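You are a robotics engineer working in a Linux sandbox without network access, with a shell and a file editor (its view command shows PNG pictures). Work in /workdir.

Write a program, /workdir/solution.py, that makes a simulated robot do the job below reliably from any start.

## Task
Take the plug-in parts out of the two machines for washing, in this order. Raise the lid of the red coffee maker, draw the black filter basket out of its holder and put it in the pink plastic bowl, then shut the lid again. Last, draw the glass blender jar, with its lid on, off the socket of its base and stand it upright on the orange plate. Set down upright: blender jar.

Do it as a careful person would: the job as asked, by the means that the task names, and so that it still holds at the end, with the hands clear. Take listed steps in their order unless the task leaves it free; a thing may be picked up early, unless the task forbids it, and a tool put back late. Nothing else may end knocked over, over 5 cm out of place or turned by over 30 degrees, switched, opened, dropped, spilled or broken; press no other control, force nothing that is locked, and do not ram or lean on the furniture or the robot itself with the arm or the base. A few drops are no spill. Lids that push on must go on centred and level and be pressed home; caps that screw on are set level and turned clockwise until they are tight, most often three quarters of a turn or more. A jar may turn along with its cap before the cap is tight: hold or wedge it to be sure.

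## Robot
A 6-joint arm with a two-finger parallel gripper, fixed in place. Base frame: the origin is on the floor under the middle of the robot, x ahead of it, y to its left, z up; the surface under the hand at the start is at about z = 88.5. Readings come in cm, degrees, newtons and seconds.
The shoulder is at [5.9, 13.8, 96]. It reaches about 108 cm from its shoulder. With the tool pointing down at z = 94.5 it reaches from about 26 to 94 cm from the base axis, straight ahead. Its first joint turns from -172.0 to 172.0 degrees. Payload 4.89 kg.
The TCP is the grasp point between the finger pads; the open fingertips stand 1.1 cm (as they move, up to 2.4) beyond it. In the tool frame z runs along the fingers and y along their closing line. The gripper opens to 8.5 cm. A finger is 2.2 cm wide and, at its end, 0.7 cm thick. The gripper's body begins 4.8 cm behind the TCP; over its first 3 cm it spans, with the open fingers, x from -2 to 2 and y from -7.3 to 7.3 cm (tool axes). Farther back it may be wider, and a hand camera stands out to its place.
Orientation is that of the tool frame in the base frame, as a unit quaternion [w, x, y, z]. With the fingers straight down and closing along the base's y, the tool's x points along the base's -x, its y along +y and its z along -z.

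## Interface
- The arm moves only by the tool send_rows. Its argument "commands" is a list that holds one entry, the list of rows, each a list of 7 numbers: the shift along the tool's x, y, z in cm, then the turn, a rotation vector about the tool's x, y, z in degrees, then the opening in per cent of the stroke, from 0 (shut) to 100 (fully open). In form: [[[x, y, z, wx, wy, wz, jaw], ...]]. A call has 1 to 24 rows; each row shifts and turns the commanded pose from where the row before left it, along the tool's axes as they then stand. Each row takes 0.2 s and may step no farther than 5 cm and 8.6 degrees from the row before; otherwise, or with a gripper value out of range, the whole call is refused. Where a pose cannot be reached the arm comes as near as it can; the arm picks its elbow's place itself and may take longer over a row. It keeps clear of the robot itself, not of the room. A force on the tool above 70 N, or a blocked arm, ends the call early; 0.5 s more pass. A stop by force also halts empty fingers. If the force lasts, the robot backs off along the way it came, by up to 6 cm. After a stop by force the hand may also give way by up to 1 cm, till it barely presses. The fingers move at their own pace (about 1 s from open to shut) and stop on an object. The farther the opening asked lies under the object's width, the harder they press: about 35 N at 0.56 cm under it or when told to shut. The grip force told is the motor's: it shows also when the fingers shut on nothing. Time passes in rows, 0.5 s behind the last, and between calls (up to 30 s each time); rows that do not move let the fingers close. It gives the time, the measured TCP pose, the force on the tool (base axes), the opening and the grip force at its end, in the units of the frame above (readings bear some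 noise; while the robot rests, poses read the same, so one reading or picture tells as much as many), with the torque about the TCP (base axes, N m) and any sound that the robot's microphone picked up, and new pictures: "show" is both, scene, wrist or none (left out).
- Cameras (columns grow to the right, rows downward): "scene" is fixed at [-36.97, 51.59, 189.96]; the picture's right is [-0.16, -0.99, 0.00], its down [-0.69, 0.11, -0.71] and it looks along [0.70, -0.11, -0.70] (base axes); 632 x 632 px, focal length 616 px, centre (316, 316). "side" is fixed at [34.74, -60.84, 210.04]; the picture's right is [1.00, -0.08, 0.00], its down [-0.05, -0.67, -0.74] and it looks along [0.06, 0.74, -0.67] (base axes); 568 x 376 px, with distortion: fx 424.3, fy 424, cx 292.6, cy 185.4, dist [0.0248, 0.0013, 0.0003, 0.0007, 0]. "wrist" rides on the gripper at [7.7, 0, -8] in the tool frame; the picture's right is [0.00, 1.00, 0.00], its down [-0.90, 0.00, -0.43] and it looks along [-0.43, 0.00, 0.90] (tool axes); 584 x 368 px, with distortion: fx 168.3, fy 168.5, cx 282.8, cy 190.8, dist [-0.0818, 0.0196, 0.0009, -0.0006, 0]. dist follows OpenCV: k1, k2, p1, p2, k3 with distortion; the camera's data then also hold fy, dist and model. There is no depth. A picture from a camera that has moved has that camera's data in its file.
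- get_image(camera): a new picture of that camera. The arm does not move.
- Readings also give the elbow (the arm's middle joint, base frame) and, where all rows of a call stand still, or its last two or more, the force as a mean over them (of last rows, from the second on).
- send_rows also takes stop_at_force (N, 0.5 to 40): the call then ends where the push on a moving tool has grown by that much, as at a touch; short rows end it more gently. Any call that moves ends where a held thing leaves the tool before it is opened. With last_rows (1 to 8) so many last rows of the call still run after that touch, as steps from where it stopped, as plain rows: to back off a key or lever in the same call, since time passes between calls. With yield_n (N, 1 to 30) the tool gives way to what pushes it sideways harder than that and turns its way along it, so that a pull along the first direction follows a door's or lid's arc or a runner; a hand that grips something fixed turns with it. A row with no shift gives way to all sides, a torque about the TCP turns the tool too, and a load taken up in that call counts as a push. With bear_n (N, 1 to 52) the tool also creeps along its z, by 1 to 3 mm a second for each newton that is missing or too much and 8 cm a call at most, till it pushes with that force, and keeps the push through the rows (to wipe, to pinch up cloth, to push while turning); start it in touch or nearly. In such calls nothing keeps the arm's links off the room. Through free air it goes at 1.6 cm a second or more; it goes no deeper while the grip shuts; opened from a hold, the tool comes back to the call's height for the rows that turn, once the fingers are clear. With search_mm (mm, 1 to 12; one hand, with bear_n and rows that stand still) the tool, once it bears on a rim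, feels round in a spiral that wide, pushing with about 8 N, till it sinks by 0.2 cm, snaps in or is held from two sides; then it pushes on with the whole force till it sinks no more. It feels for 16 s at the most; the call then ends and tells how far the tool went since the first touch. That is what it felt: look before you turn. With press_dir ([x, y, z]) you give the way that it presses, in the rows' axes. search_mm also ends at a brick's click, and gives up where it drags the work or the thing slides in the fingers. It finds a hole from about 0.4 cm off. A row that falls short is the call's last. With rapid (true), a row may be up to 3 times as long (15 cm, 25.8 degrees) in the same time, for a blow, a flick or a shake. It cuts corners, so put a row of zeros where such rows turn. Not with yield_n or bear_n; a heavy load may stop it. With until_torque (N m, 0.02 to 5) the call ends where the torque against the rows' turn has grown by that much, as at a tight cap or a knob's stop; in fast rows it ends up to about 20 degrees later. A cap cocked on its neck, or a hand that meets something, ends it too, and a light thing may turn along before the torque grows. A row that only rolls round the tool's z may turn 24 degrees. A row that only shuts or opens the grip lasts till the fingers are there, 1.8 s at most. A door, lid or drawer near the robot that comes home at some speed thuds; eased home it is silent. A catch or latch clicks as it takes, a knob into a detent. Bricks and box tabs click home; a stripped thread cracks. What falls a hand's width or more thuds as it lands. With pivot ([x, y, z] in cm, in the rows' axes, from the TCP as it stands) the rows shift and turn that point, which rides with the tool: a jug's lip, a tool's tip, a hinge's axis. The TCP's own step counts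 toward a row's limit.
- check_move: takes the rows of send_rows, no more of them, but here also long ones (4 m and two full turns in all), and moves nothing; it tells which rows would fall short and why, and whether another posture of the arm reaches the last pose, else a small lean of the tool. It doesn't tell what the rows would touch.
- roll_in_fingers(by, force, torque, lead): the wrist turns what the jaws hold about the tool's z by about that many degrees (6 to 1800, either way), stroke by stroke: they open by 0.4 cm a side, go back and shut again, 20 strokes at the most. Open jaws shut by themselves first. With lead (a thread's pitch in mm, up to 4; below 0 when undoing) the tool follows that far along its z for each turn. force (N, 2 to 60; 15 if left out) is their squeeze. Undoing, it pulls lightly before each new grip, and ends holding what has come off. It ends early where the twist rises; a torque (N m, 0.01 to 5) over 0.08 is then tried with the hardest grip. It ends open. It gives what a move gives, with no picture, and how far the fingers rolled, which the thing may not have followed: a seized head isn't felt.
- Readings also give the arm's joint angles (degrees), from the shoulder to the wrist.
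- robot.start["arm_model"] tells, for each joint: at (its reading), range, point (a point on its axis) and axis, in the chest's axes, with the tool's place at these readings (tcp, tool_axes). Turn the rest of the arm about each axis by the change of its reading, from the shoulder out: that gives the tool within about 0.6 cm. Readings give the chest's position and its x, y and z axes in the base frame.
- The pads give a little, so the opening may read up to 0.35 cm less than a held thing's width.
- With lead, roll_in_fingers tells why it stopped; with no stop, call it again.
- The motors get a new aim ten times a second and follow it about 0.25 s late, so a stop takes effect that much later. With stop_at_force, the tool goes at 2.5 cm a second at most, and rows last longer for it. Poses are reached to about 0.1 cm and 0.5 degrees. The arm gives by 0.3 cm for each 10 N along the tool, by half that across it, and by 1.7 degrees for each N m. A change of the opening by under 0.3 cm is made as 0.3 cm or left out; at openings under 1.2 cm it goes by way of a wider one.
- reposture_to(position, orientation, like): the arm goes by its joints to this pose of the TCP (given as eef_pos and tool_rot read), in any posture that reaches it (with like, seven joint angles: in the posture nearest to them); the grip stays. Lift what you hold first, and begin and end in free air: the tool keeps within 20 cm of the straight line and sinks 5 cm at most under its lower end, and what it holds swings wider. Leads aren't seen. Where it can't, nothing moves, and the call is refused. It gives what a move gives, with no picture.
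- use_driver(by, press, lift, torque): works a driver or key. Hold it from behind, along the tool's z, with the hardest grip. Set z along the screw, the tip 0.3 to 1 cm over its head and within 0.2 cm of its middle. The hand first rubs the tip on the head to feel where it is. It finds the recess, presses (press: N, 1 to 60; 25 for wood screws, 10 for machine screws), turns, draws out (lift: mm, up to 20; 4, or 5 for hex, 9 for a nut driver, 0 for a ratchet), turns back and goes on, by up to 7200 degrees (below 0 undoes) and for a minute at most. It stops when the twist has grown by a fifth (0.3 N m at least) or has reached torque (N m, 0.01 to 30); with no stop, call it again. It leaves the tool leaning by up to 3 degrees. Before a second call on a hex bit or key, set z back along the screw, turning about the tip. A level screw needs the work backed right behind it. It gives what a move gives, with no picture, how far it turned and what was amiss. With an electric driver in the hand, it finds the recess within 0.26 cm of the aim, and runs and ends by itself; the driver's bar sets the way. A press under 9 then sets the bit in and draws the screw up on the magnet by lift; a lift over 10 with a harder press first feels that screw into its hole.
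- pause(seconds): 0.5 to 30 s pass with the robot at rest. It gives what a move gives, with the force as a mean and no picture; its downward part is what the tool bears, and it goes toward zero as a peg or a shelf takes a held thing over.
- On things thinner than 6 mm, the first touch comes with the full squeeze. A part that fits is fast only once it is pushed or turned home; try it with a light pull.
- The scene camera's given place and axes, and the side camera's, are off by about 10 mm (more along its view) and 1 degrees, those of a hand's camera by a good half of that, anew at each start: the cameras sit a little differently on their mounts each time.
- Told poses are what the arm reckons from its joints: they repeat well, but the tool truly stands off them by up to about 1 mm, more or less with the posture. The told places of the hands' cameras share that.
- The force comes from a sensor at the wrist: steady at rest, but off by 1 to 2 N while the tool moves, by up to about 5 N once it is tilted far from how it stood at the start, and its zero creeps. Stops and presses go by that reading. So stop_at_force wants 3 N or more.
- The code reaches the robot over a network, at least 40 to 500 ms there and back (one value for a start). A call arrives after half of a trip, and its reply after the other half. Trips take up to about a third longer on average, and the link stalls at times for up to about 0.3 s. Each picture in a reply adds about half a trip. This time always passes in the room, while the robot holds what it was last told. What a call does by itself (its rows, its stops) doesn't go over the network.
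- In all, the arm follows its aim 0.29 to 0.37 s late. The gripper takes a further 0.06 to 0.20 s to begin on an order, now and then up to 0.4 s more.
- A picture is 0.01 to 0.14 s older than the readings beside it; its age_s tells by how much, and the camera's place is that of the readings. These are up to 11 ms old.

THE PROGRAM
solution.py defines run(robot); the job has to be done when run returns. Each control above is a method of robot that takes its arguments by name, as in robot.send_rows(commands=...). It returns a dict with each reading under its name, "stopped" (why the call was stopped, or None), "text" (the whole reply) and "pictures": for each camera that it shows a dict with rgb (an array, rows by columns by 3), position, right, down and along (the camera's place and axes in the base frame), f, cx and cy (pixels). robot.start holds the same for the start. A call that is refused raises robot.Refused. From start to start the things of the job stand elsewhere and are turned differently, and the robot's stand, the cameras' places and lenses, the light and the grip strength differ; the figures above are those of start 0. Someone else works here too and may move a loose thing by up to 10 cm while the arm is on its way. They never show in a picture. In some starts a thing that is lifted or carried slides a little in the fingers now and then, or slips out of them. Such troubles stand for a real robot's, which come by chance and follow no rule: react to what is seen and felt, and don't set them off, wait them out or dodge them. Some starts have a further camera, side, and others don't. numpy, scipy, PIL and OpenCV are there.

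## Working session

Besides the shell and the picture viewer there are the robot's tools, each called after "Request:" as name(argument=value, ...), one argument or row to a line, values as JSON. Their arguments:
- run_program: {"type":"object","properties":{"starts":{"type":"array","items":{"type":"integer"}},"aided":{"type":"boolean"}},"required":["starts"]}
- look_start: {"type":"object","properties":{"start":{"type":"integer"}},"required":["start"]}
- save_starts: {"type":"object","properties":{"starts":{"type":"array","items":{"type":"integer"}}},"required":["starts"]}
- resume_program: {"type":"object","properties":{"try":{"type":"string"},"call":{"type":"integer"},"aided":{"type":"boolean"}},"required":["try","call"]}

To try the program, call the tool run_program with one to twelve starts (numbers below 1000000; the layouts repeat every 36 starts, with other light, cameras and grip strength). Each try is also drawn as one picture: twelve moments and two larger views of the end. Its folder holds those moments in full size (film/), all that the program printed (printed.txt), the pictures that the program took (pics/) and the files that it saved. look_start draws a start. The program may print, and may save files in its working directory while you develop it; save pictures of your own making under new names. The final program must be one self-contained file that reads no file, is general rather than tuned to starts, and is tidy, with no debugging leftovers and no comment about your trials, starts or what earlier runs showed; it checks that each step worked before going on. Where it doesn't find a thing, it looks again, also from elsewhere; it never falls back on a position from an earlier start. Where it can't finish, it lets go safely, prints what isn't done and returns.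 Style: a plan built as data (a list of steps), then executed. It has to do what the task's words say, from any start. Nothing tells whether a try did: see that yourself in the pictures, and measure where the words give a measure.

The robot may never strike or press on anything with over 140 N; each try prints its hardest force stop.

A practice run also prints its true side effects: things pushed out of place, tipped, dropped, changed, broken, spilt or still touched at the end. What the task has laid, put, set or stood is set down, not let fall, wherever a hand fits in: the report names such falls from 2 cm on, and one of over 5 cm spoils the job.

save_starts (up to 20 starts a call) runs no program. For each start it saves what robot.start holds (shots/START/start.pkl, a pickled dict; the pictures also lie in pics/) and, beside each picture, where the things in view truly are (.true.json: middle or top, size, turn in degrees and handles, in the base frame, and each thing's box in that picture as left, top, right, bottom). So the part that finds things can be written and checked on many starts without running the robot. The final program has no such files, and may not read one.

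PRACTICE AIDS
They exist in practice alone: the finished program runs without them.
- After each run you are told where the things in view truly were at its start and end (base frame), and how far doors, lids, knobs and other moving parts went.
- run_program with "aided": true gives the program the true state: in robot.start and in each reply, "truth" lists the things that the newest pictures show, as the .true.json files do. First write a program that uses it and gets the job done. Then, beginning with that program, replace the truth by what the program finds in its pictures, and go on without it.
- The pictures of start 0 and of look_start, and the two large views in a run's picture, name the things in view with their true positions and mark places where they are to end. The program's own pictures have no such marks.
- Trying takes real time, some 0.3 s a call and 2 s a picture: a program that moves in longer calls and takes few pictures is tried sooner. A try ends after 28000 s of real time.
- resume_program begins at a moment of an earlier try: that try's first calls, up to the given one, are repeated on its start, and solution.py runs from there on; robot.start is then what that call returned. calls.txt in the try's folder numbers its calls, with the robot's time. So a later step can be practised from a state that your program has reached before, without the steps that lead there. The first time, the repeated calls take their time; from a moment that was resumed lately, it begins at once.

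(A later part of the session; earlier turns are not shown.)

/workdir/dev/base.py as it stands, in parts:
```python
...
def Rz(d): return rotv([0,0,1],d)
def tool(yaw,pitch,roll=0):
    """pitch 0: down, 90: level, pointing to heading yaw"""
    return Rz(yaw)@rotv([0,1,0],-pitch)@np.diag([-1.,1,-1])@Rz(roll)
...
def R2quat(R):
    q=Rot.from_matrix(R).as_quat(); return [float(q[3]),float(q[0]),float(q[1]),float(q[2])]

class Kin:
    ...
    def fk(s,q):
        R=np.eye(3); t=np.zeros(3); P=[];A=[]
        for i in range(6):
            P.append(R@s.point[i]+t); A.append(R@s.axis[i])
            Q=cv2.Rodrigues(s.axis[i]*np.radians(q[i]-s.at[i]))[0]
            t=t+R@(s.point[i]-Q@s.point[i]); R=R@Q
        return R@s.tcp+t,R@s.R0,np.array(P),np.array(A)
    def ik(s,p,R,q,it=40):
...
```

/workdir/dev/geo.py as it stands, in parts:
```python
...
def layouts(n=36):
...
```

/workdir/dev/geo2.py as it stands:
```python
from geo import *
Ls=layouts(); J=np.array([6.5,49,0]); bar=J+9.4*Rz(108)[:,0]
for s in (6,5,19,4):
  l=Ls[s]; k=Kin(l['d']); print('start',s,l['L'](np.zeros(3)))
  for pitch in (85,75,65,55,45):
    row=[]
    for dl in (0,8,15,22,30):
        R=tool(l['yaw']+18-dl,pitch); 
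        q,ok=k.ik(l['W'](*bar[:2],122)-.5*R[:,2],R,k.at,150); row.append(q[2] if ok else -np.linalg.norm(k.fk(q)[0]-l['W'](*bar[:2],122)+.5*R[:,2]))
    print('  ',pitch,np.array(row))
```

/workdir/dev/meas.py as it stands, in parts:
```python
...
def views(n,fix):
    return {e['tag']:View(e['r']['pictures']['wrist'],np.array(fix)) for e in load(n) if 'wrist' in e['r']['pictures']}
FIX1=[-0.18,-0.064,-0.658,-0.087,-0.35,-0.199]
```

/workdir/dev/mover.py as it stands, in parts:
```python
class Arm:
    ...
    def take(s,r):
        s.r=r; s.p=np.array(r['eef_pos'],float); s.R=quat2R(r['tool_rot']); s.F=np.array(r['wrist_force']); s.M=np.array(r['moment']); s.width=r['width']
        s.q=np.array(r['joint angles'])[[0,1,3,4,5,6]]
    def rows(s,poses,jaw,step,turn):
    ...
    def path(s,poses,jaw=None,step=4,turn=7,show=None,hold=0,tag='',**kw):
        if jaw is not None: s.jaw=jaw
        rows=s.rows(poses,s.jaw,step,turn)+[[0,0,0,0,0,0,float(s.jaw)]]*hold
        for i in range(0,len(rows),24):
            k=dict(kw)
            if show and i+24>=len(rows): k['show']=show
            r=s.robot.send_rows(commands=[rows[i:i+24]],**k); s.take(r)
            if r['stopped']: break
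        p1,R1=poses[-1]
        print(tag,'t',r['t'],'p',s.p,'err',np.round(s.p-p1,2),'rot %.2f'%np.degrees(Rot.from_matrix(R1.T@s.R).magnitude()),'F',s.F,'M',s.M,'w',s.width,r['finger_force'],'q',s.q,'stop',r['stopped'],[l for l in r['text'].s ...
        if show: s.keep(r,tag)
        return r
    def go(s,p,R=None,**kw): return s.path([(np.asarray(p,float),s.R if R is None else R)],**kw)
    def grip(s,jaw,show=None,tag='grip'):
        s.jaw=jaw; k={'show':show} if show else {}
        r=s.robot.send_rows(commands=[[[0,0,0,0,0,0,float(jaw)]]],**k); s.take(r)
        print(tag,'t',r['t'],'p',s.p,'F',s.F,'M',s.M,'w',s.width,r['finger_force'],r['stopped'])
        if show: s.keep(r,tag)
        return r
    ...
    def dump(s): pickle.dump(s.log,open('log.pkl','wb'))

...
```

```bash
cd /workdir/dev; cat > g1.py <<'E'

UP=np.array([0,0,1.])
def heading(d): return Rz(d)[:,0]
def bearing(v): return float(np.degrees(np.arctan2(v[1],v[0])))
def at(P,R,z): return (P-z*R[:,2],R)
def tr(r,*names):
    for t in r.get('truth') or []:
        if t['name'] in names: print('    TRUE',{k:v for k,v in t.items() if k in('name','centre','yaw','tilt','now','foot_top_z')})
class G(Arm):
    def take(s,r):
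        Arm.take(s,r)
        if not hasattr(s,'th'): s.th={}
        s.see(r)
    def see(s,r):
        for t in r.get('truth') or []:
            o=s.th.get(t['name'])
            if o and t['name'] in('plastic bowl','plastic plate','coffee maker','blender base') and np.linalg.norm(np.subtract(o['centre'],t['centre']))>.5: print('MOVED',t['name'],o['centre'],t['centre'],'t',r.get('t'))
            s.th[t['name']]=t
    def c(s,n): return np.array(s.th[n]['centre'])*[1,1,0]
def follow(k,p0,R0,p1,R1,q,n=8):
    w=Rot.from_matrix(R0.T@R1).as_rotvec()
    for u in np.linspace(0,1,n+1)[1:]:
        q,ok=k.ik(p0+(p1-p0)*u,R0@Rot.from_rotvec(w*u).as_matrix(),q)
        if not ok: return q,False
    return q,True
def choose(k,a,posefn,turns):
    best=None
    for t in turns:
        q,ok=follow(k,a.p,a.R,*posefn(t),a.q)
        cost=abs(t)*.1+max(0,q[2]-138)+max(0,-18-q[1])*.5+max(0,45-q[2])+max(0,abs(q[4]-90)-50)+max(0,abs(q[5])-150)+(0 if ok else 1000)
        if best is None or cost<best[0]: best=(cost,t,q)
    print('choose',best); return best[1]
def run(robot):
    a=G(robot); k=Kin(robot.start); A=np.array([6.,0,0])
    try:
        a.go(a.p*[1,1,0]+120*UP,tag='level')
        polar=lambda az,r,z:A+r*heading(az)+z*UP
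        az=bearing(a.p-A)
        a.go(polar(az,48,122),tool(az,35),tag='retract')
        order=[-35,5,45] if az<5 else [45,5,-35]
        for z in order: a.go(polar(z,52,129),tool(z-5,58),show='wrist',tag='high%d'%z)
        for z,ro in ((order[2]-np.sign(order[2])*15,35),(order[0]-np.sign(order[0])*15,-35)):
            a.path([(polar((z+bearing(a.p-A))/2,46,122),tool((z+bearing(a.p-A))/2,28)),(polar(z,44,120),tool(z,20,ro))],show='wrist',tag='down%d'%z)
        O=a.c('filter basket'); b=bearing(O-A)
        a.go(polar(b,50,125),tool(b,45),tag='via')
        for d in (-22,25): a.go(O-22*heading(b+d)+131*UP,tool(b+d,52),show='wrist',tag='cm%d'%d)
        yaw=a.th['filter basket']['yaw']+90; f=heading(yaw); H=O+12.46*f+118.8*UP
        lid=lambda ang,r,n=0: H+r*(-f*np.cos(np.radians(ang))+UP*np.sin(np.radians(ang)))+n*(f*np.sin(np.radians(ang))+UP*np.cos(np.radians(ang)))
        a.go(O-14*f+126*UP,tool(yaw-5,62),show='wrist',tag='cmfront')
        R=tool(yaw-8,80); E=R@[-1.1,0,2.4]
        a.go(lid(6,25,-.3)-E,R,jaw=0,tag='lidpre')
        a.go(lid(6,20.3,-.3)-E,R,step=1,stop_at_force=6,tag='lidin')
        a.path([(lid(x,np.interp(x,[6,14],[20.3,19.3]),-.3)-E,R) for x in np.linspace(6,79,20)[1:]],step=2,stop_at_force=10,tag='lidup')
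        a.go(a.p-4*f,tag='lidoff')
        a.go(O-10*f+133*UP,tool(yaw-5,60),jaw=100,show='wrist',tag='open0'); tr(a.r,'coffee maker lid')
        a.go(O+124.5*UP,tool(yaw,40),show='wrist',tag='open1')
        B=O+117.4*UP; R=tool(yaw,30,90)
        a.go(O-3*f+125*UP,tool(yaw,42,90),jaw=30,tag='rolled')
        a.go(*at(B,R,5),show='wrist',tag='bpre')
        a.go(*at(B,R,1.0),step=1,stop_at_force=6,tag='bin')
        a.grip(0,tag='bgrip')
        R2=tool(yaw,52,90)
        r=a.path([at(B+4*UP,R,1.0),at(B+7*UP-1*f,tool(yaw,38,90),1.0),at(B+11.8*UP-2.5*f,R2,1.0)],step=1,tag='bout',show='wrist'); tr(r,'filter basket')
        r=a.go(*at(B+11.8*UP-17*f,R2,1.0),step=2.5,tag='baway')
        bowl=a.c('plastic bowl')
        t=choose(k,a,lambda t:at(bowl+99*UP,tool(yaw+t,30,90),1.0),range(-100,41,20)); R=tool(yaw+t,30,90)
        r=a.go(*at(bowl+117*UP,R,1.0),step=3,tag='bhigh',show='wrist'); tr(r,'filter basket')
        bowl=a.c('plastic bowl')
        r=a.go(*at(bowl+106*UP,R,1.0),step=2,tag='bover',show='wrist'); tr(r,'filter basket')
        bowl=a.c('plastic bowl')
        a.go(*at(bowl+106*UP,R,1.0),step=2,tag='bover2')
        a.go(*at(bowl+101*UP,R,1.0),step=2,stop_at_force=4,tag='blow')
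        r=a.go(*at(bowl+97*UP,R,1.0),step=.3,stop_at_force=3,tag='bset',show='wrist'); tr(r,'filter basket','plastic bowl')
        a.grip(30)
        r=a.path([(a.p-4*a.R[:,2],a.R),(a.p+12*UP,a.R)],tag='boff',show='wrist'); tr(r,'filter basket','plastic bowl')
        a.go(a.p*[1,1,0]+120*UP,tag='bup')
        a.go(O-20*f+128*UP,tool(yaw-10,55),jaw=75,tag='via')
        R=tool(yaw,85); ang=a.th['coffee maker lid']['now']
        a.go(*at(lid(ang,21.0),R,11),tag='ppre',show='wrist')
        a.go(*at(lid(ang,21.0),R,1.1),step=1.5,stop_at_force=6,tag='pin')
        a.grip(49,tag='pinch')
        a.path([at(lid(x,21.0),R,1.1) for x in np.linspace(ang,45,10)[1:]],step=1.5,stop_at_force=15,tag='pull')
        a.grip(75); r=a.go(a.p-5*f,tag='poff',show='wrist'); tr(r,'coffee maker lid')
        R=tool(yaw-5,78); E=R@[1.1,0,2.4]
        a.path([(lid(45,27,-1)-E,R),(lid(53,24.5,0)-E,R),(lid(53,20,0)-E,R)],jaw=0,tag='above')
        a.path([(lid(x,20,.4)-E,tool(yaw-5,78)) for x in np.linspace(50,6,12)],step=2,stop_at_force=8,tag='push')
        r=a.go(lid(-3,20,.4)-E,R,step=.4,stop_at_force=5,tag='press'); print(a.p+E)
        a.go(a.p+3*UP)
        r=a.go(O-14*f+126*UP,tool(yaw-5,62),jaw=100,show='wrist',tag='shut'); tr(r,'coffee maker lid')
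        jy=a.th['blender jar']['yaw']; J=a.c('blender jar')-1.9*heading(jy); b=bearing(J-A)
        a.go(O-24*f+128*UP,tool(yaw-5,55),tag='via')
        for d in (18,-18): a.go(J-20*heading(b+d)+130*UP,tool(b+d,55),show='wrist',tag='jar%d'%d)
        bar=J+9.4*heading(jy)+119*UP; R=tool(jy-110,56)
        a.go(*at(bar,R,10),tag='jpre',show='wrist')
        a.go(*at(bar,R,5),jaw=36,tag='jnear',show='wrist')
        r=a.go(*at(bar,R,0.4),step=.5,stop_at_force=5,tag='jin')
        r=a.grip(0,tag='jgrip')
        r=a.go(a.p+3.2*UP,step=.4,hold=3,tag='jlift',show='wrist'); tr(r,'blender jar','blender base')
        r=a.go(a.p-18*heading(jy-90),step=2,hold=3,tag='jback',show='wrist'); tr(r,'blender jar')
        P=a.c('plastic plate'); pose=lambda t,z:at(P+9.4*heading(jy+t)+(z+17)*UP,Rz(t)@R,.4)
        t=choose(k,a,lambda t:pose(t,89.5),range(-80,21,10))
        r=a.go(*pose(t,102),step=2,turn=4,hold=3,tag='jhigh',show='wrist'); tr(r,'blender jar')
        P=a.c('plastic plate')
        r=a.go(*pose(t,93.5),step=1.5,hold=3,tag='jover',show='both'); tr(r,'blender jar')
        P=a.c('plastic plate')
        r=a.go(*pose(t,93.5),step=1.5,hold=3,tag='jover2')
        r=a.go(*pose(t,87.5),step=.3,stop_at_force=5,tag='jtouch',show='wrist'); tr(r,'blender jar','plastic plate')
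        for i in range(4):
            r=a.go(a.p-.15*UP,hold=3,tag='jsettle')
            if a.F[2]>-1.5: break
        a.grip(20);r=a.grip(38,show='wrist',tag='jopen'); tr(r,'blender jar')
        r=a.go(a.p-5*a.R[:,2],step=.5,stop_at_force=4,tag='joff')
        r=a.go(a.p-5*a.R[:,2]+4*UP,tag='jend',show='both'); tr(r,'blender jar','plastic plate')
    finally: a.dump()
E
cat > mock.py <<'E'
from geo import *
class Mock:
    """kinematics only: reports joint margins and clearances along the rows"""
    class Refused(Exception): pass
    def __init__(s,l):
        s.l=l; s.k=Kin(l['d']); s.q=s.k.at.copy(); s.p,s.R=s.k.tcp.copy(),s.k.R0.copy(); s.w=8.5; s.t=0; s.rec=[]; s.n=0
        s.start=dict(l['d']); s.start['truth']=list(l['th'].values())
    def reply(s,stop=None):
        q=s.q
        return {'t':round(s.t,1),'eef_pos':s.p.round(2).tolist(),'tool_rot':R2quat(s.R),'wrist_force':[0,0,0],'moment':[0,0,0],'width':s.w,'finger_force':0,'joint angles':[q[0],q[1],0,*q[2:]],'stopped':stop,'text':'','pictures':{},'truth':[]}
    def send_rows(s,commands,**kw):
        s.n+=1
        for r in commands[0]:
            assert np.linalg.norm(r[:3])<=5 and np.linalg.norm(r[3:6])<=8.6
            s.p=s.p+s.R@r[:3]; s.R=s.R@Rot.from_rotvec(np.radians(r[3:6])).as_matrix(); s.w=r[6]*.085; s.t+=.2
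            q,ok=s.k.ik(s.p,s.R,s.q); dq=np.abs(q-s.q).max(); s.q=q
            P=s.k.fk(q)[2]; z=s.R[:,2]; top=max(s.p[2]-29.8*z[2]+3.9*np.hypot(*z[:2]),s.p[2]-24.2*z[2]+4,P[3][2]+5)
            s.rec.append([s.n,ok,dq,*q,top,min(P[3][2],P[4][2])-5,*s.l['L'](s.p)])
        return s.reply()
E
cat base.py mover.py g1.py > ../solution.py; python3 - <<'E'
import sys,io,contextlib,os
sys.path.insert(0,'/workdir'); from mock import *
import solution
solution.Arm.dump=lambda s:None
for l in layouts():
    l['th']['coffee maker lid']['now']=79
    m=Mock(l); buf=io.StringIO()
    with contextlib.redirect_stdout(buf): solution.run(m)
    r=np.array(m.rec); r2=r[r[:,0]>1]
    print(l['s'],'fail',sorted(set(r[r[:,1]==0,0].astype(int).tolist())),'dq%.0f'%r[:,2].max(),'q2',r[:,4].min().round(),'q3',r[:,5].min().round(),r[:,5].max().round(),'q4',r[:,6].max().round(),'q5',r[:,7].min().round(),r[:,7].max().round(),'q6',r[:,8].min().round(),r[:,8].max().round(),'top',r2[:,9].max().round(1),int(r2[r2[:,9].argmax(),0]),'low',r[:,10].min().round(),[x.split(',')[1] for x in buf.getvalue().split('\n') if x.startswith('choose')],m.n,round(m.t))
E
```

```text
0 fail [51] dq19 q2 -27.0 q3 2.0 126.0 q4 204.0 q5 46.0 132.0 q6 -56.0 71.0 top 152.4 9 low 106.0 [' 0', ' 0'] 61 81
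1 fail [] dq16 q2 -29.0 q3 56.0 139.0 q4 203.0 q5 42.0 126.0 q6 -56.0 62.0 top 152.4 9 low 105.0 [' 0', ' 0'] 61 80
2 fail [] dq16 q2 -30.0 q3 45.0 140.0 q4 204.0 q5 45.0 132.0 q6 -56.0 66.0 top 152.4 9 low 106.0 [' 40', ' 0'] 61 80
3 fail [] dq15 q2 -27.0 q3 53.0 130.0 q4 202.0 q5 43.0 128.0 q6 -56.0 63.0 top 152.4 9 low 106.0 [' 0', ' 0'] 61 78
4 fail [] dq17 q2 -28.0 q3 48.0 132.0 q4 204.0 q5 44.0 116.0 q6 -56.0 66.0 top 152.4 9 low 105.0 [' 40', ' 0'] 61 79
5 fail [] dq16 q2 -29.0 q3 43.0 140.0 q4 202.0 q5 46.0 141.0 q6 -56.0 65.0 top 152.4 9 low 107.0 [' 0', ' -30'] 61 82
6 fail [] dq16 q2 -28.0 q3 32.0 138.0 q4 203.0 q5 46.0 123.0 q6 -56.0 70.0 top 152.4 9 low 105.0 [' 0', ' 0'] 61 80
7 fail [] dq16 q2 -27.0 q3 47.0 141.0 q4 201.0 q5 38.0 110.0 q6 -66.0 59.0 top 152.4 9 low 105.0 [' 0', ' 0'] 61 78
8 fail [] dq16 q2 -27.0 q3 47.0 141.0 q4 203.0 q5 42.0 128.0 q6 -66.0 62.0 top 152.4 9 low 105.0 [' 0', ' 0'] 61 79
9 fail [] dq17 q2 -51.0 q3 63.0 138.0 q4 202.0 q5 36.0 145.0 q6 -65.0 76.0 top 152.4 9 low 108.0 [' 0', ' -40'] 61 81
10 fail [] dq17 q2 -27.0 q3 66.0 138.0 q4 204.0 q5 38.0 137.0 q6 -59.0 60.0 top 152.4 9 low 106.0 [' 0', ' -40'] 61 80
11 fail [] dq16 q2 -27.0 q3 47.0 139.0 q4 201.0 q5 38.0 143.0 q6 -64.0 64.0 top 152.4 9 low 107.0 [' 0', ' -30'] 61 79
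12 fail [] dq16 q2 -27.0 q3 47.0 129.0 q4 203.0 q5 42.0 120.0 q6 -69.0 62.0 top 152.4 9 low 105.0 [' 0', ' 0'] 61 78
13 fail [] dq17 q2 -28.0 q3 48.0 127.0 q4 204.0 q5 44.0 130.0 q6 -56.0 72.0 top 152.4 9 low 106.0 [' 0', ' 0'] 61 79
14 fail [] dq16 q2 -27.0 q3 43.0 139.0 q4 202.0 q5 46.0 123.0 q6 -75.0 65.0 top 152.4 9 low 105.0 [' 0', ' -10'] 61 80
15 fail [] dq17 q2 -28.0 q3 48.0 137.0 q4 204.0 q5 44.0 144.0 q6 -56.0 67.0 top 152.4 9 low 108.0 [' 0', ' -50'] 61 83
16 fail [] dq17 q2 -28.0 q3 47.0 137.0 q4 204.0 q5 44.0 140.0 q6 -56.0 66.0 top 152.4 9 low 107.0 [' 0', ' 0'] 61 81
17 fail [] dq17 q2 -27.0 q3 47.0 139.0 q4 204.0 q5 44.0 134.0 q6 -63.0 66.0 top 152.4 9 low 106.0 [' 0', ' -20'] 61 79
18 fail [] dq16 q2 -27.0 q3 43.0 139.0 q4 202.0 q5 46.0 124.0 q6 -61.0 65.0 top 152.4 9 low 105.0 [' 0', ' -10'] 61 79
19 fail [] dq15 q2 -30.0 q3 42.0 132.0 q4 200.0 q5 42.0 116.0 q6 -56.0 61.0 top 152.4 9 low 105.0 [' 0', ' 0'] 61 79
20 fail [] dq17 q2 -49.0 q3 62.0 131.0 q4 204.0 q5 40.0 123.0 q6 -61.0 61.0 top 152.4 9 low 105.0 [' 0', ' 0'] 61 80
21 fail [] dq16 q2 -27.0 q3 47.0 141.0 q4 203.0 q5 42.0 118.0 q6 -67.0 62.0 top 152.4 9 low 105.0 [' 0', ' -10'] 61 80
22 fail [] dq16 q2 -31.0 q3 56.0 138.0 q4 203.0 q5 42.0 132.0 q6 -56.0 62.0 top 152.4 9 low 106.0 [' 40', ' 0'] 61 80
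23 fail [] dq16 q2 -29.0 q3 48.0 136.0 q4 203.0 q5 42.0 140.0 q6 -56.0 62.0 top 152.4 9 low 107.0 [' 0', ' -10'] 61 81
24 fail [] dq17 q2 -28.0 q3 47.0 131.0 q4 204.0 q5 44.0 128.0 q6 -56.0 66.0 top 152.4 9 low 106.0 [' 0', ' 0'] 61 80
25 fail [] dq16 q2 -35.0 q3 49.0 139.0 q4 201.0 q5 38.0 123.0 q6 -56.0 59.0 top 152.4 9 low 105.0 [' 40', ' 0'] 61 81
26 fail [] dq16 q2 -28.0 q3 32.0 136.0 q4 203.0 q5 46.0 115.0 q6 -56.0 68.0 top 152.4 9 low 105.0 [' 0', ' 0'] 61 80
27 fail [] dq16 q2 -29.0 q3 56.0 132.0 q4 203.0 q5 42.0 128.0 q6 -56.0 62.0 top 152.4 9 low 106.0 [' 0', ' 0'] 61 79
28 fail [] dq18 q2 -27.0 q3 48.0 134.0 q4 205.0 q5 42.0 132.0 q6 -61.0 64.0 top 152.4 9 low 106.0 [' 40', ' 0'] 61 77
29 fail [] dq18 q2 -30.0 q3 66.0 137.0 q4 202.0 q5 33.0 143.0 q6 -57.0 63.0 top 152.4 9 low 107.0 [' 0', ' -40'] 61 80
30 fail [] dq16 q2 -27.0 q3 48.0 130.0 q4 203.0 q5 42.0 119.0 q6 -56.0 62.0 top 152.4 9 low 105.0 [' 0', ' 0'] 61 77
31 fail [] dq18 q2 -27.0 q3 66.0 134.0 q4 202.0 q5 33.0 126.0 q6 -57.0 56.0 top 152.4 9 low 105.0 [' 0', ' 0'] 61 77
32 fail [] dq17 q2 -29.0 q3 66.0 137.0 q4 204.0 q5 38.0 138.0 q6 -59.0 60.0 top 152.4 9 low 106.0 [' 20', ' 0'] 61 80
33 fail [] dq17 q2 -30.0 q3 66.0 136.0 q4 204.0 q5 38.0 136.0 q6 -59.0 60.0 top 152.4 9 low 106.0 [' 40', ' 0'] 61 81
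34 fail [] dq18 q2 -27.0 q3 48.0 132.0 q4 205.0 q5 42.0 127.0 q6 -61.0 64.0 top 152.4 9 low 106.0 [' 20', ' 0'] 61 77
35 fail [] dq17 q2 -27.0 q3 48.0 130.0 q4 204.0 q5 44.0 123.0 q6 -56.0 66.0 top 152.4 9 low 105.0 [' 0', ' 0'] 61 78
```

```bash
cd /workdir/dev; sed -i 's/for s in (6,5,19,4)/for s in (0,)/' geo2.py; python3 geo2.py
python3 - <<'E'
s=open('g1.py').read()
s=s.replace("+131*UP,tool(b+d,52)","+129.5*UP,tool(b+d,54)").replace("J-20*heading(b+d)+130*UP,tool(b+d,55)","J-20*heading(b+d)+129.5*UP,tool(b+d,55)")
s=s.replace("R=tool(jy-110,56)\n","""
        for pitch,dl in ((56,20),(60,18),(64,15),(68,12)):
            R=tool(jy-90-dl,pitch); q,ok=follow(k,a.p,a.R,bar+3.2*UP,R,a.q)
            if ok and q[2]>28: break
        print('jar grasp',pitch,dl,q)
""")
open('g1.py','w').write(s)
E
cat base.py mover.py g1.py > ../solution.py
```

```text
start 0 [-87.5  13.5   0. ]
   85 [44.3 39.8 33.4 23.3 -5.9]
   75 [43.2 39.1 33.3 24.6 -2.5]
   65 [37.8 33.7 27.8 18.  -0.9]
   55 [ 26.   20.6  10.5 -15.9 -23. ]
   45 [ -1.1  -3.5  -3.6  -5.2 -30.4]
```

Request:
run_program(
  starts=[0,9,10,15],
  aided=true,
)

```text
start 0: the program ran to its end; ended at 163 s after 61 calls; force stops 0; side effects: blender jar tipped; blender lid was pushed out of place; blender jar was dropped, not set down; blender jar was let fall 7 cm into its place; picture: runs/007_start0/film.png
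truly, at the start (base frame, cm): coffee maker lid middle [73.4, 54.7, 120.2], turned to 8.8 degrees (shut 0.0, open 82.0); filter basket middle [71.4, 52.3, 113.0], turned -39.0 degrees; plastic bowl middle [56.7, 11.6, 91.8], turned -127.0 degrees; blender jar middle [39.7, 92.4, 113.8], turned 153.0 degrees; plastic plate middle [17.1, 51.8, 89.5], turned -154.0 degrees; crockery cupboard middle door middle [43.7, 38.4, 178.5], turned to 70.0 degrees (shut 0.0, open 100.0)
truly, at the end (base frame, cm): coffee maker lid middle [73.4, 54.7, 118.7], turned to -0.0 degrees (shut 0.0, open 82.0); filter basket middle [56.3, 11.0, 94.2], turned -39.0 degrees; plastic bowl middle [56.6, 11.5, 91.8], turned -127.0 degrees; blender jar middle [14.0, 49.5, 97.2], turned 111.0 degrees; plastic plate middle [19.3, 51.3, 90.4], turned -153.0 degrees; blender lid middle [30.9, 45.3, 93.5], turned -7.0 degrees; microwave power dial middle [19.4, 90.3, 106.3], turned to 0.0 degrees (shut 0.0, open 140.0); microwave time dial middle [19.4, 90.2, 100.0], turned to -0.0 degrees (shut 0.0, open 240.0); microwave door middle [-1.2, 94.0, 102.5], turned to 0.0 degrees (shut 0.0, open 95.0)
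truly, parts that move: coffee maker lid turns from 0 (shut) to 82 (open) degrees: 8.8 at the start, -0 to 79.9 on the way, -0 at the end; crockery cupboard middle door turns from 0 (shut) to 100 (open) degrees: 70 at the start, 70 to 70 on the way, 70 at the end; coffee maker switch slides from 0 (shut) to 3 (open) mm: -0 at the start, -0 to -0 on the way, -0 at the end; squeezer arm turns from 0 (shut) to 130 (open) degrees: 0 at the start, 0 to 0 on the way, 0 at the end; sandwich maker lid turns from 0 (shut) to 100 (open) degrees: -0 at the start, -0 to -0 on the way, -0 at the end; cutlery chest upper drawer slides from 0 (shut) to 380 (open) mm: 0 at the start, 0 to 0 on the way, 0 at the end; blender rotor turns from 0 (shut) to 360 (open) degrees: 0 at the start, -0.2 to 0 on the way, -0.2 at the end; microwave power dial turns from 0 (shut) to 140 (open) degrees: 0 at the start, 0 to 0 on the way, 0 at the end
 w 1.6 34.8 q [ 87.2  -1.1 120.9 183.6 123.1  15.4] stop None []
    TRUE {'name': 'blender jar', 'centre': [15.3, 53.5, 110.9], 'yaw': 161.0, 'tilt': 7, 'foot_top_z': [98.2, 123.7]}
jover t 149.4 p [  8.67  55.66 110.73] err [ 0.18 -0.12  0.08] rot 0.29 F [-2.8  1.5 -3.7] M [ 0.23  0.53 -0.4 ] w 1.6 35.0 q [ 87.1   6.8 127.5 197.8 123.1  15. ] stop None []
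    TRUE {'name': 'blender jar', 'centre': [15.4, 53.3, 102.7], 'yaw': 161.0, 'tilt': 7, 'foot_top_z': [90.0, 115.5]}
jover2 t 151.3 p [  8.5   55.86 110.6 ] err [ 0.01  0.08 -0.05] rot 0.24 F [-2.9  1.3 -3.4] M [ 0.23  0.58 -0.38] w 1.6 35.2 q [ 87.3   7.2 127.2 197.8 123.4  15.1] stop None []
jtouch t 153.7 p [  8.48  55.73 109.31] err [-0.01 -0.05  4.66] rot 0.88 F [-2.1  1.5 -0.5] M [ 0.21 -0.12 -0.4 ] w 1.6 34.7 q [ 87.8   9.3 128.  201.  124.5  15. ] stop stopped in row 8: the force on the tool changed by as much as was asked; the commanded pose now lies on the row's line, as far along as the tool got []
    TRUE {'name': 'blender jar', 'centre': [15.4, 53.3, 101.5], 'yaw': 161.0, 'tilt': 6, 'foot_top_z': [88.9, 114.1]}
    TRUE {'name': 'plastic plate', 'centre': [17.1, 51.8, 89.5], 'yaw': -154.0, 'tilt': 0, 'foot_top_z': [88.5, 90.5]}
jsettle t 155.5 p [  8.41  55.69 109.27] err [-0.07 -0.04  0.11] rot 0.30 F [-4.6  1.6  0.2] M [ 0.22 -0.22 -0.41] w 1.56 34.7 q [ 87.9   9.5 128.  201.4 124.7  14.8] stop None []
grip t 157.3 p [  8.49  55.75 109.13] F [-2.7  1.9 -3.8] M [-0.02 -0.11 -0.37] w 1.77 1.0 None
jopen t 158.8 p [  8.5   55.74 109.2 ] F [-3.7  2.  -2.7] M [-0.03 -0.15 -0.4 ] w 3.25 0.1 None
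    TRUE {'name': 'blender jar', 'centre': [15.7, 53.2, 101.1], 'yaw': 146.0, 'tilt': 1, 'foot_top_z': [89.2, 113.0]}
joff t 160.3 p [  8.2   55.5  109.26] err [ 2.66  3.34 -1.79] rot 0.11 F [-3.8  2.1 -2.5] M [-0.05 -0.14 -0.41] w 3.25 0.2 q [ 88.1   8.9 128.2 200.4 124.8  15.2] stop stopped in row 3: the force on the tool changed by as much as was asked; the commanded pose now lies on the row's line, as far along as the tool got []
MOVED plastic plate [17.1, 51.8, 89.5] [19.3, 51.3, 90.4] t 162.6
jend t 162.6 p [  5.29  51.99 115.13] err [0.06 0.07 0.03] rot 0.52 F [-2.8  1.4 -0.8] M [ 0.03 -0.18 -0.39] w 3.25 0.0 q [ 92.6  -1.3 127.8 188.4 128.5  17.1] stop None []
    TRUE {'name': 'blender jar', 'centre': [14.0, 49.5, 97.2], 'yaw': 111.0, 'tilt': 79, 'foot_top_z': [85.7, 108.6]}
    TRUE {'name': 'plastic plate', 'centre': [19.3, 51.3, 90.4], 'yaw': -153.0, 'tilt': 8, 'foot_top_z': [87.5, 93.2]}

start 9: the program ran to its end; ended at 181 s after 63 calls; force stops 0; side effects: none; picture: runs/007_start9/film.png
truly, at the start (base frame, cm): coffee maker lid middle [44.1, -69.9, 120.2], turned to 8.8 degrees (shut 0.0, open 82.0); filter basket middle [41.7, -67.9, 113.0], turned -129.0 degrees; plastic bowl middle [14.4, -53.2, 91.8], turned 160.0 degrees; blender jar middle [81.8, -36.2, 113.8], turned 63.0 degrees; plastic plate middle [33.9, -21.8, 89.5], turned 138.0 degrees; microwave door middle [83.4, 4.7, 102.5], turned to 0.0 degrees (shut 0.0, open 95.0)
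truly, at the end (base frame, cm): coffee maker lid middle [44.1, -69.8, 118.7], turned to -0.0 degrees (shut 0.0, open 82.0); filter basket middle [14.4, -53.2, 94.1], turned -128.0 degrees; plastic bowl middle [14.4, -53.2, 91.8], turned 160.0 degrees; blender jar middle [35.6, -19.0, 101.1], turned 20.0 degrees; plastic plate middle [33.8, -21.9, 89.5], turned 138.0 degrees; blender lid middle [33.8, -19.8, 113.7], turned -160.0 degrees; blender rotor middle [33.9, -19.4, 92.8], turned to -0.0 degrees (shut 0.0, open 360.0); microwave power dial middle [79.7, -15.9, 106.3], turned to 0.0 degrees (shut 0.0, open 140.0); microwave time dial middle [79.6, -15.8, 100.0], turned to -0.0 degrees (shut 0.0, open 240.0); microwave stop button middle [80.5, -13.8, 93.7], slid to -0.0 (shut 0.0, open 0.3)
truly, parts that move: coffee maker lid turns from 0 (shut) to 82 (open) degrees: 8.8 at the start, -0 to 80.1 on the way, -0 at the end; microwave door turns from 0 (shut) to 95 (open) degrees: 0 at the start, 0 to 0 on the way, 0 at the end; microwave power dial turns from 0 (shut) to 140 (open) degrees: 0 at the start, 0 to 0 on the way, 0 at the end; microwave time dial turns from 0 (shut) to 240 (open) degrees: -0 at the start, -0 to -0 on the way, -0 at the end; blender rotor turns from 0 (shut) to 360 (open) degrees: 0 at the start, 0 to 0 on the way, -0 at the end; blender dial turns from 0 (shut) to 120 (open) degrees: 0 at the start, 0 to 0 on the way, 0 at the end; microwave start button slides from 0 (shut) to 3 (open) mm: -0 at the start, -0 to -0 on the way, -0 at the end; microwave stop button slides from 0 (shut) to 3 (open) mm: -0 at the start, -0 to -0 on the way, -0 at the end
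10, 'foot_top_z': [99.4, 126.0]}
jover t 159.3 p [ 42.55 -17.83 110.76] err [ 0.01 -0.03  0.04] rot 0.42 F [ 2.  -1.  -8.9] M [ 0.3  -0.53 -0.24] w 1.84 24.2 q [-18.6 -14.9 131.3 144.7 140.3  54.7] stop None []
    TRUE {'name': 'blender jar', 'centre': [36.2, -19.3, 104.3], 'yaw': 15.0, 'tilt': 10, 'foot_top_z': [91.0, 117.6]}
jover2 t 161.6 p [ 42.46 -17.78 110.7 ] err [-0.08  0.02 -0.02] rot 0.15 F [ 2.  -0.4 -8.5] M [ 0.31 -0.53 -0.25] w 1.84 23.8 q [-18.5 -14.9 131.7 145.4 140.6  54.7] stop None []
jtouch t 165.2 p [ 42.55 -17.82 107.53] err [ 0.01 -0.02  2.81] rot 0.48 F [ 2.4 -1.5 -9.2] M [ 0.36 -0.55 -0.29] w 1.59 24.0 q [-18.5 -11.8 134.6 150.8 140.6  55.6] stop stopped in row 13: the force on the tool changed by as much as was asked; the commanded pose now lies on the row's line, as far along as the tool got []
    TRUE {'name': 'blender jar', 'centre': [35.8, -19.9, 101.5], 'yaw': 18.0, 'tilt': 6, 'foot_top_z': [88.8, 114.2]}
    TRUE {'name': 'plastic plate', 'centre': [33.9, -21.9, 89.5], 'yaw': 138.0, 'tilt': 0, 'foot_top_z': [88.5, 90.5]}
jsettle t 167.3 p [ 42.55 -17.78 107.49] err [0.   0.04 0.11] rot 0.19 F [ 2.4 -1.7 -6. ] M [ 0.32 -0.34 -0.29] w 1.59 23.8 q [-18.4 -11.8 134.6 150.6 140.7  55.7] stop None []
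jsettle t 169.1 p [ 42.51 -17.75 107.5 ] err [-0.04  0.03  0.16] rot 0.44 F [ 4.1 -0.9 -1.8] M [ 0.15 -0.16 -0.34] w 1.59 23.7 q [-18.4 -11.8 135.  151.8 140.6  55. ] stop None []
jsettle t 171.0 p [ 42.52 -17.75 107.4 ] err [0.01 0.   0.05] rot 0.16 F [ 4.5 -0.1  0.7] M [ 0.13 -0.06 -0.35] w 1.59 24.0 q [-18.4 -11.7 135.  151.8 140.7  55.1] stop None []
grip t 173.8 p [ 42.6  -17.67 107.38] F [ 3.4 -0.7 -0.2] M [ 0.17  0.16 -0.37] w 1.72 0.2 None
jopen t 175.4 p [ 42.62 -17.64 107.39] F [ 4.2 -1.1  0.6] M [ 0.22  0.23 -0.37] w 3.16 0.0 None
    TRUE {'name': 'blender jar', 'centre': [35.4, -19.1, 101.2], 'yaw': 18.0, 'tilt': 3, 'foot_top_z': [89.0, 113.4]}
joff t 178.8 p [ 42.27 -13.69 109.99] err [-0.14 -0.22 -0.15] rot 0.68 F [ 3.1 -1.4 -0.4] M [ 0.11  0.23 -0.4 ] w 3.2 0.1 q [-11.7 -15.7 131.4 136.5 143.5  65.2] stop None []
jend t 180.3 p [ 42.04  -9.57 116.81] err [-0.01 -0.03  0.04] rot 0.19 F [ 2.7 -1.9 -0.2] M [ 0.17  0.21 -0.37] w 3.2 0.1 q [ -4.8 -19.6 121.  113.1 145.4  76.5] stop None []
    TRUE {'name': 'blender jar', 'centre': [35.6, -19.0, 101.1], 'yaw': 20.0, 'tilt': 2, 'foot_top_z': [89.1, 113.1]}
    TRUE {'name': 'plastic plate', 'centre': [33.8, -21.9, 89.5], 'yaw': 138.0, 'tilt': 0, 'foot_top_z': [88.5, 90.5]}

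start 10: the program ran to its end; ended at 155 s after 62 calls; force stops 0; side effects: none; picture: runs/007_start10/film.png
truly, at the start (base frame, cm): coffee maker lid middle [80.6, -18.2, 120.2], turned to 8.8 degrees (shut 0.0, open 82.0); filter basket middle [77.5, -18.5, 113.0], turned -84.0 degrees; plastic bowl middle [47.4, -34.0, 91.8], turned 67.0 degrees; blender jar middle [83.4, 32.3, 113.8], turned 108.0 degrees; plastic plate middle [48.4, -4.9, 89.5], turned -157.0 degrees; moka pot top middle [83.2, 5.2, 102.9], turned -30.0 degrees; coffee carafe middle [75.8, -15.8, 99.6], turned 121.0 degrees; moka pot middle [81.5, 6.2, 92.5], turned -30.0 degrees; coffee maker switch middle [68.8, -17.0, 90.3], slid to -0.0 (shut 0.0, open 0.3); coffee maker middle [79.7, -18.3, 103.3], turned -84.0 degrees; blender dial middle [76.8, 28.2, 94.9], turned to 0.0 degrees (shut 0.0, open 120.0); strainer middle [94.5, 2.1, 119.7], turned -90.0 degrees; blender rotor middle [84.0, 30.5, 105.5], turned to 0.0 degrees (shut 0.0, open 360.0); strainer middle [94.6, 17.1, 119.1], turned -90.0 degrees; blender base middle [84.0, 30.5, 95.8], turned -72.0 degrees; blender lid middle [84.0, 30.5, 126.4], turned -72.0 degrees
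truly, at the end (base frame, cm): coffee maker lid middle [80.5, -18.2, 118.7], turned to -0.0 degrees (shut 0.0, open 82.0); filter basket middle [77.3, -18.5, 113.0], turned -83.0 degrees; plastic bowl middle [47.4, -34.0, 91.8], turned 67.0 degrees; blender jar middle [47.8, -1.6, 101.1], turned 60.0 degrees; plastic plate middle [48.4, -4.9, 89.5], turned -157.0 degrees; blender lid middle [47.2, -3.3, 113.8], turned -120.0 degrees; blender rotor middle [46.7, -3.0, 92.8], turned to 0.0 degrees (shut 0.0, open 360.0); moka pot top middle [83.2, 5.2, 102.9], turned -30.0 degrees; blender dial middle [76.8, 28.2, 94.9], turned to 0.0 degrees (shut 0.0, open 120.0); microwave power dial middle [67.5, 45.1, 106.3], turned to 0.0 degrees (shut 0.0, open 140.0); coffee carafe middle [75.8, -15.8, 99.6], turned 121.0 degrees; coffee maker switch middle [68.8, -17.0, 90.3], slid to -0.0 (shut 0.0, open 0.3); moka pot middle [81.5, 6.2, 92.5], turned -30.0 degrees
truly, parts that move: coffee maker lid turns from 0 (shut) to 82 (open) degrees: 8.8 at the start, -0 to 79.8 on the way, -0 at the end; coffee maker switch slides from 0 (shut) to 3 (open) mm: -0 at the start, -0 to -0 on the way, -0 at the end; blender dial turns from 0 (shut) to 120 (open) degrees: 0 at the start, 0 to 0 on the way, 0 at the end; blender rotor turns from 0 (shut) to 360 (open) degrees: 0 at the start, 0 to 0 on the way, 0 at the end; microwave power dial turns from 0 (shut) to 140 (open) degrees: 0 at the start, 0 to 0 on the way, 0 at the end; microwave door turns from 0 (shut) to 95 (open) degrees: 0 at the start, 0 to 0 on the way, 0 at the end; microwave time dial turns from 0 (shut) to 240 (open) degrees: -0 at the start, -0 to -0 on the way, -0 at the end; microwave stop button slides from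 0 (shut) to 3 (open) mm: -0 at the start, -0 to -0 on the way, -0 at the end
 0.4 -8.7] M [ 0.7  -0.26 -0.1 ] w 1.59 34.0 q [  7.3 -16.7 122.9 150.8 128.9  32.6] stop None []
    TRUE {'name': 'blender jar', 'centre': [48.3, -2.3, 113.6], 'yaw': 61.0, 'tilt': 4, 'foot_top_z': [101.2, 126.0]}
jover t 138.0 p [ 51.64   4.07 110.72] err [-0.03  0.03 -0.  ] rot 0.53 F [ 0.   0.2 -8.4] M [ 0.73 -0.31 -0.03] w 1.59 33.9 q [  7.3 -10.9 131.9 164.5 128.8  33.3] stop None []
    TRUE {'name': 'blender jar', 'centre': [48.2, -2.2, 105.0], 'yaw': 61.0, 'tilt': 5, 'foot_top_z': [92.5, 117.5]}
jover2 t 139.8 p [ 51.73   4.06 110.71] err [ 0.06  0.02 -0.01] rot 0.12 F [ 0.  -0.4 -8.8] M [ 0.75 -0.35  0.02] w 1.59 33.5 q [  7.4 -10.6 132.1 165.5 129.   33.1] stop None []
jtouch t 142.9 p [ 51.78   4.03 107.76] err [ 0.11 -0.01  3.04] rot 0.62 F [-0.2 -0.4 -6.7] M [ 0.4  -0.28 -0.02] w 1.57 34.1 q [  7.6  -7.2 134.8 171.5 129.6  32.8] stop stopped in row 13: the force on the tool changed by as much as was asked; the commanded pose now lies on the row's line, as far along as the tool got []
    TRUE {'name': 'blender jar', 'centre': [48.3, -2.3, 101.5], 'yaw': 63.0, 'tilt': 7, 'foot_top_z': [88.9, 114.1]}
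    TRUE {'name': 'plastic plate', 'centre': [48.4, -4.9, 89.5], 'yaw': -157.0, 'tilt': 0, 'foot_top_z': [88.5, 90.5]}
jsettle t 144.6 p [ 51.74   4.01 107.8 ] err [-0.04 -0.02  0.19] rot 0.28 F [ 0.4  0.8 -4.6] M [ 0.51 -0.32  0.02] w 1.57 33.5 q [  7.4  -7.4 134.9 171.6 129.3  32.8] stop None []
jsettle t 146.2 p [ 51.68   4.12 107.71] err [-0.06  0.11  0.06] rot 0.54 F [ 0.6  1.4 -0.6] M [ 0.24 -0.33  0.07] w 1.57 33.7 q [  7.9  -7.  135.  172.1 129.9  32.7] stop None []
grip t 148.8 p [ 51.6    4.25 107.75] F [0.9 1.4 1.4] M [ 0.05  0.03 -0.04] w 1.73 0.9 None
jopen t 150.2 p [ 51.65   4.25 107.69] F [0.8 2.  0.2] M [-0.03  0.07 -0.14] w 3.21 0.1 None
    TRUE {'name': 'blender jar', 'centre': [47.4, -1.9, 101.3], 'yaw': 59.0, 'tilt': 3, 'foot_top_z': [89.0, 113.5]}
joff t 153.3 p [ 48.63   6.7  110.32] err [ 0.05 -0.4  -0.1 ] rot 1.44 F [ 0.8 -0.5 -0.1] M [ 0.04  0.06 -0.03] w 3.21 0.1 q [ 13.  -13.3 134.  161.  132.9  38.9] stop None []
jend t 154.5 p [ 45.5    9.54 117.07] err [-0.06  0.05 -0.04] rot 0.00 F [ 0.7 -0.3 -0.3] M [ 0.01  0.02 -0.06] w 3.21 0.1 q [ 19.6 -20.5 126.8 141.4 137.   46.3] stop None []
    TRUE {'name': 'blender jar', 'centre': [47.8, -1.6, 101.1], 'yaw': 60.0, 'tilt': 2, 'foot_top_z': [89.1, 113.1]}
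    TRUE {'name': 'plastic plate', 'centre': [48.4, -4.9, 89.5], 'yaw': -157.0, 'tilt': 0, 'foot_top_z': [88.5, 90.5]}

start 15: the program ran to its end; ended at 153 s after 64 calls; force stops 0; side effects: none; picture: runs/007_start15/film.png
truly, at the start (base frame, cm): coffee maker lid middle [85.6, -13.2, 120.2], turned to 8.8 degrees (shut 0.0, open 82.0); filter basket middle [82.5, -13.5, 113.0], turned -84.0 degrees; plastic bowl middle [36.6, -27.7, 91.8], turned 91.0 degrees; blender jar middle [88.4, 37.3, 113.8], turned 108.0 degrees; plastic plate middle [43.4, -4.3, 89.5], turned 73.0 degrees; coffee carafe middle [80.8, -10.8, 99.6], turned 121.0 degrees; moka pot top middle [88.2, 10.2, 102.9], turned -30.0 degrees; coffee maker switch middle [73.8, -12.0, 90.3], slid to -0.0 (shut 0.0, open 0.3)
truly, at the end (base frame, cm): coffee maker lid middle [85.5, -13.2, 118.7], turned to -0.0 degrees (shut 0.0, open 82.0); filter basket middle [36.6, -27.7, 94.1], turned -84.0 degrees; plastic bowl middle [36.6, -27.7, 91.8], turned 91.0 degrees; blender jar middle [43.4, -1.2, 101.1], turned 49.0 degrees; plastic plate middle [43.4, -4.3, 89.5], turned 73.0 degrees; blender lid middle [42.5, -2.6, 113.7], turned -131.0 degrees; blender rotor middle [42.0, -2.5, 92.8], turned to 0.0 degrees (shut 0.0, open 360.0)
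truly, parts that move: coffee maker lid turns from 0 (shut) to 82 (open) degrees: 8.8 at the start, -0 to 79.7 on the way, -0 at the end; coffee maker switch slides from 0 (shut) to 3 (open) mm: -0 at the start, -0 to -0 on the way, -0 at the end; microwave power dial turns from 0 (shut) to 140 (open) degrees: 0 at the start, 0 to 0 on the way, 0 at the end; microwave time dial turns from 0 (shut) to 240 (open) degrees: -0 at the start, -0 to -0 on the way, -0 at the end; microwave door turns from 0 (shut) to 95 (open) degrees: 0 at the start, 0 to 0 on the way, 0 at the end; squeezer arm turns from 0 (shut) to 130 (open) degrees: 0 at the start, 0 to 0 on the way, 0 at the end; sandwich maker lid turns from 0 (shut) to 100 (open) degrees: -0 at the start, -0 to -0 on the way, -0 at the end; cutlery chest upper drawer slides from 0 (shut) to 380 (open) mm: 0 at the start, 0 to 0 on the way, 0 at the end
5 -13.2 131.3 151.4 137.8  48.4] stop None []
    TRUE {'name': 'blender jar', 'centre': [43.6, -1.4, 104.9], 'yaw': 49.0, 'tilt': 6, 'foot_top_z': [92.2, 117.6]}
jover2 t 136.6 p [ 48.16   3.92 110.7 ] err [-0.02 -0.01 -0.02] rot 0.25 F [ 3.8  1.  -9.4] M [ 0.36 -0.31 -0.41] w 1.63 25.6 q [ 11.5 -13.2 131.5 151.5 137.8  48.4] stop None []
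jtouch t 139.9 p [ 48.18   4.02 107.32] err [0.   0.09 2.6 ] rot 0.32 F [ 3.7  0.5 -9.9] M [ 0.43 -0.36 -0.37] w 1.6 25.1 q [ 11.7  -9.7 134.9 158.6 138.1  48.6] stop stopped in row 14: the force on the tool changed by as much as was asked; the commanded pose now lies on the row's line, as far along as the tool got []
    TRUE {'name': 'blender jar', 'centre': [43.7, -1.5, 101.5], 'yaw': 50.0, 'tilt': 5, 'foot_top_z': [89.0, 114.0]}
    TRUE {'name': 'plastic plate', 'centre': [43.4, -4.3, 89.5], 'yaw': 73.0, 'tilt': 0, 'foot_top_z': [88.5, 90.5]}
jsettle t 141.4 p [ 48.11   3.99 107.24] err [-0.07 -0.03  0.07] rot 0.00 F [ 3.3  0.  -9.2] M [ 0.38 -0.37 -0.28] w 1.6 25.7 q [ 11.7  -9.7 135.1 158.9 138.2  48.6] stop None []
jsettle t 142.9 p [ 48.17   4.03 107.15] err [0.06 0.04 0.06] rot 0.36 F [ 4.2  1.7 -5.4] M [ 0.13 -0.21 -0.39] w 1.6 25.7 q [ 11.9  -9.4 135.  158.9 138.5  48.6] stop None []
jsettle t 144.4 p [ 48.12   4.03 107.04] err [-0.05  0.    0.04] rot 0.32 F [ 4.   3.3 -2.3] M [-0.16 -0.15 -0.43] w 1.6 25.4 q [ 12.   -9.1 135.1 159.1 138.9  48.6] stop None []
jsettle t 145.9 p [ 48.15   3.99 106.97] err [ 0.03 -0.04  0.08] rot 0.22 F [ 3.7  4.1 -0.9] M [-0.23 -0.13 -0.43] w 1.6 25.8 q [ 12.   -9.  135.2 159.2 138.9  48.5] stop None []
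grip t 147.9 p [ 48.16   4.02 107.02] F [ 3.8  1.7 -0.7] M [-0.3   0.19 -0.44] w 1.71 0.1 None
jopen t 149.2 p [ 48.18   4.04 106.93] F [4.9 1.5 0.2] M [-0.19  0.27 -0.4 ] w 3.15 0.0 None
    TRUE {'name': 'blender jar', 'centre': [43.1, -1.4, 101.2], 'yaw': 49.0, 'tilt': 2, 'foot_top_z': [89.1, 113.2]}
joff t 151.9 p [ 45.51   7.21 109.52] err [-0.15 -0.16 -0.15] rot 1.17 F [ 3.6  0.4 -1.2] M [-0.25  0.15 -0.35] w 3.19 0.1 q [ 18.2 -14.2 132.9 145.9 141.3  57.1] stop None []
jend t 153.0 p [ 42.93  10.41 116.34] err [-0.01 -0.06  0.04] rot 0.16 F [ 3.5  0.7 -0.5] M [-0.2   0.18 -0.37] w 3.19 0.2 q [ 25.  -19.6 123.6 123.1 144.   67.4] stop None []
    TRUE {'name': 'blender jar', 'centre': [43.4, -1.2, 101.1], 'yaw': 49.0, 'tilt': 1, 'foot_top_z': [89.1, 113.0]}
    TRUE {'name': 'plastic plate', 'centre': [43.4, -4.3, 89.5], 'yaw': 73.0, 'tilt': 0, 'foot_top_z': [88.5, 90.5]}
```

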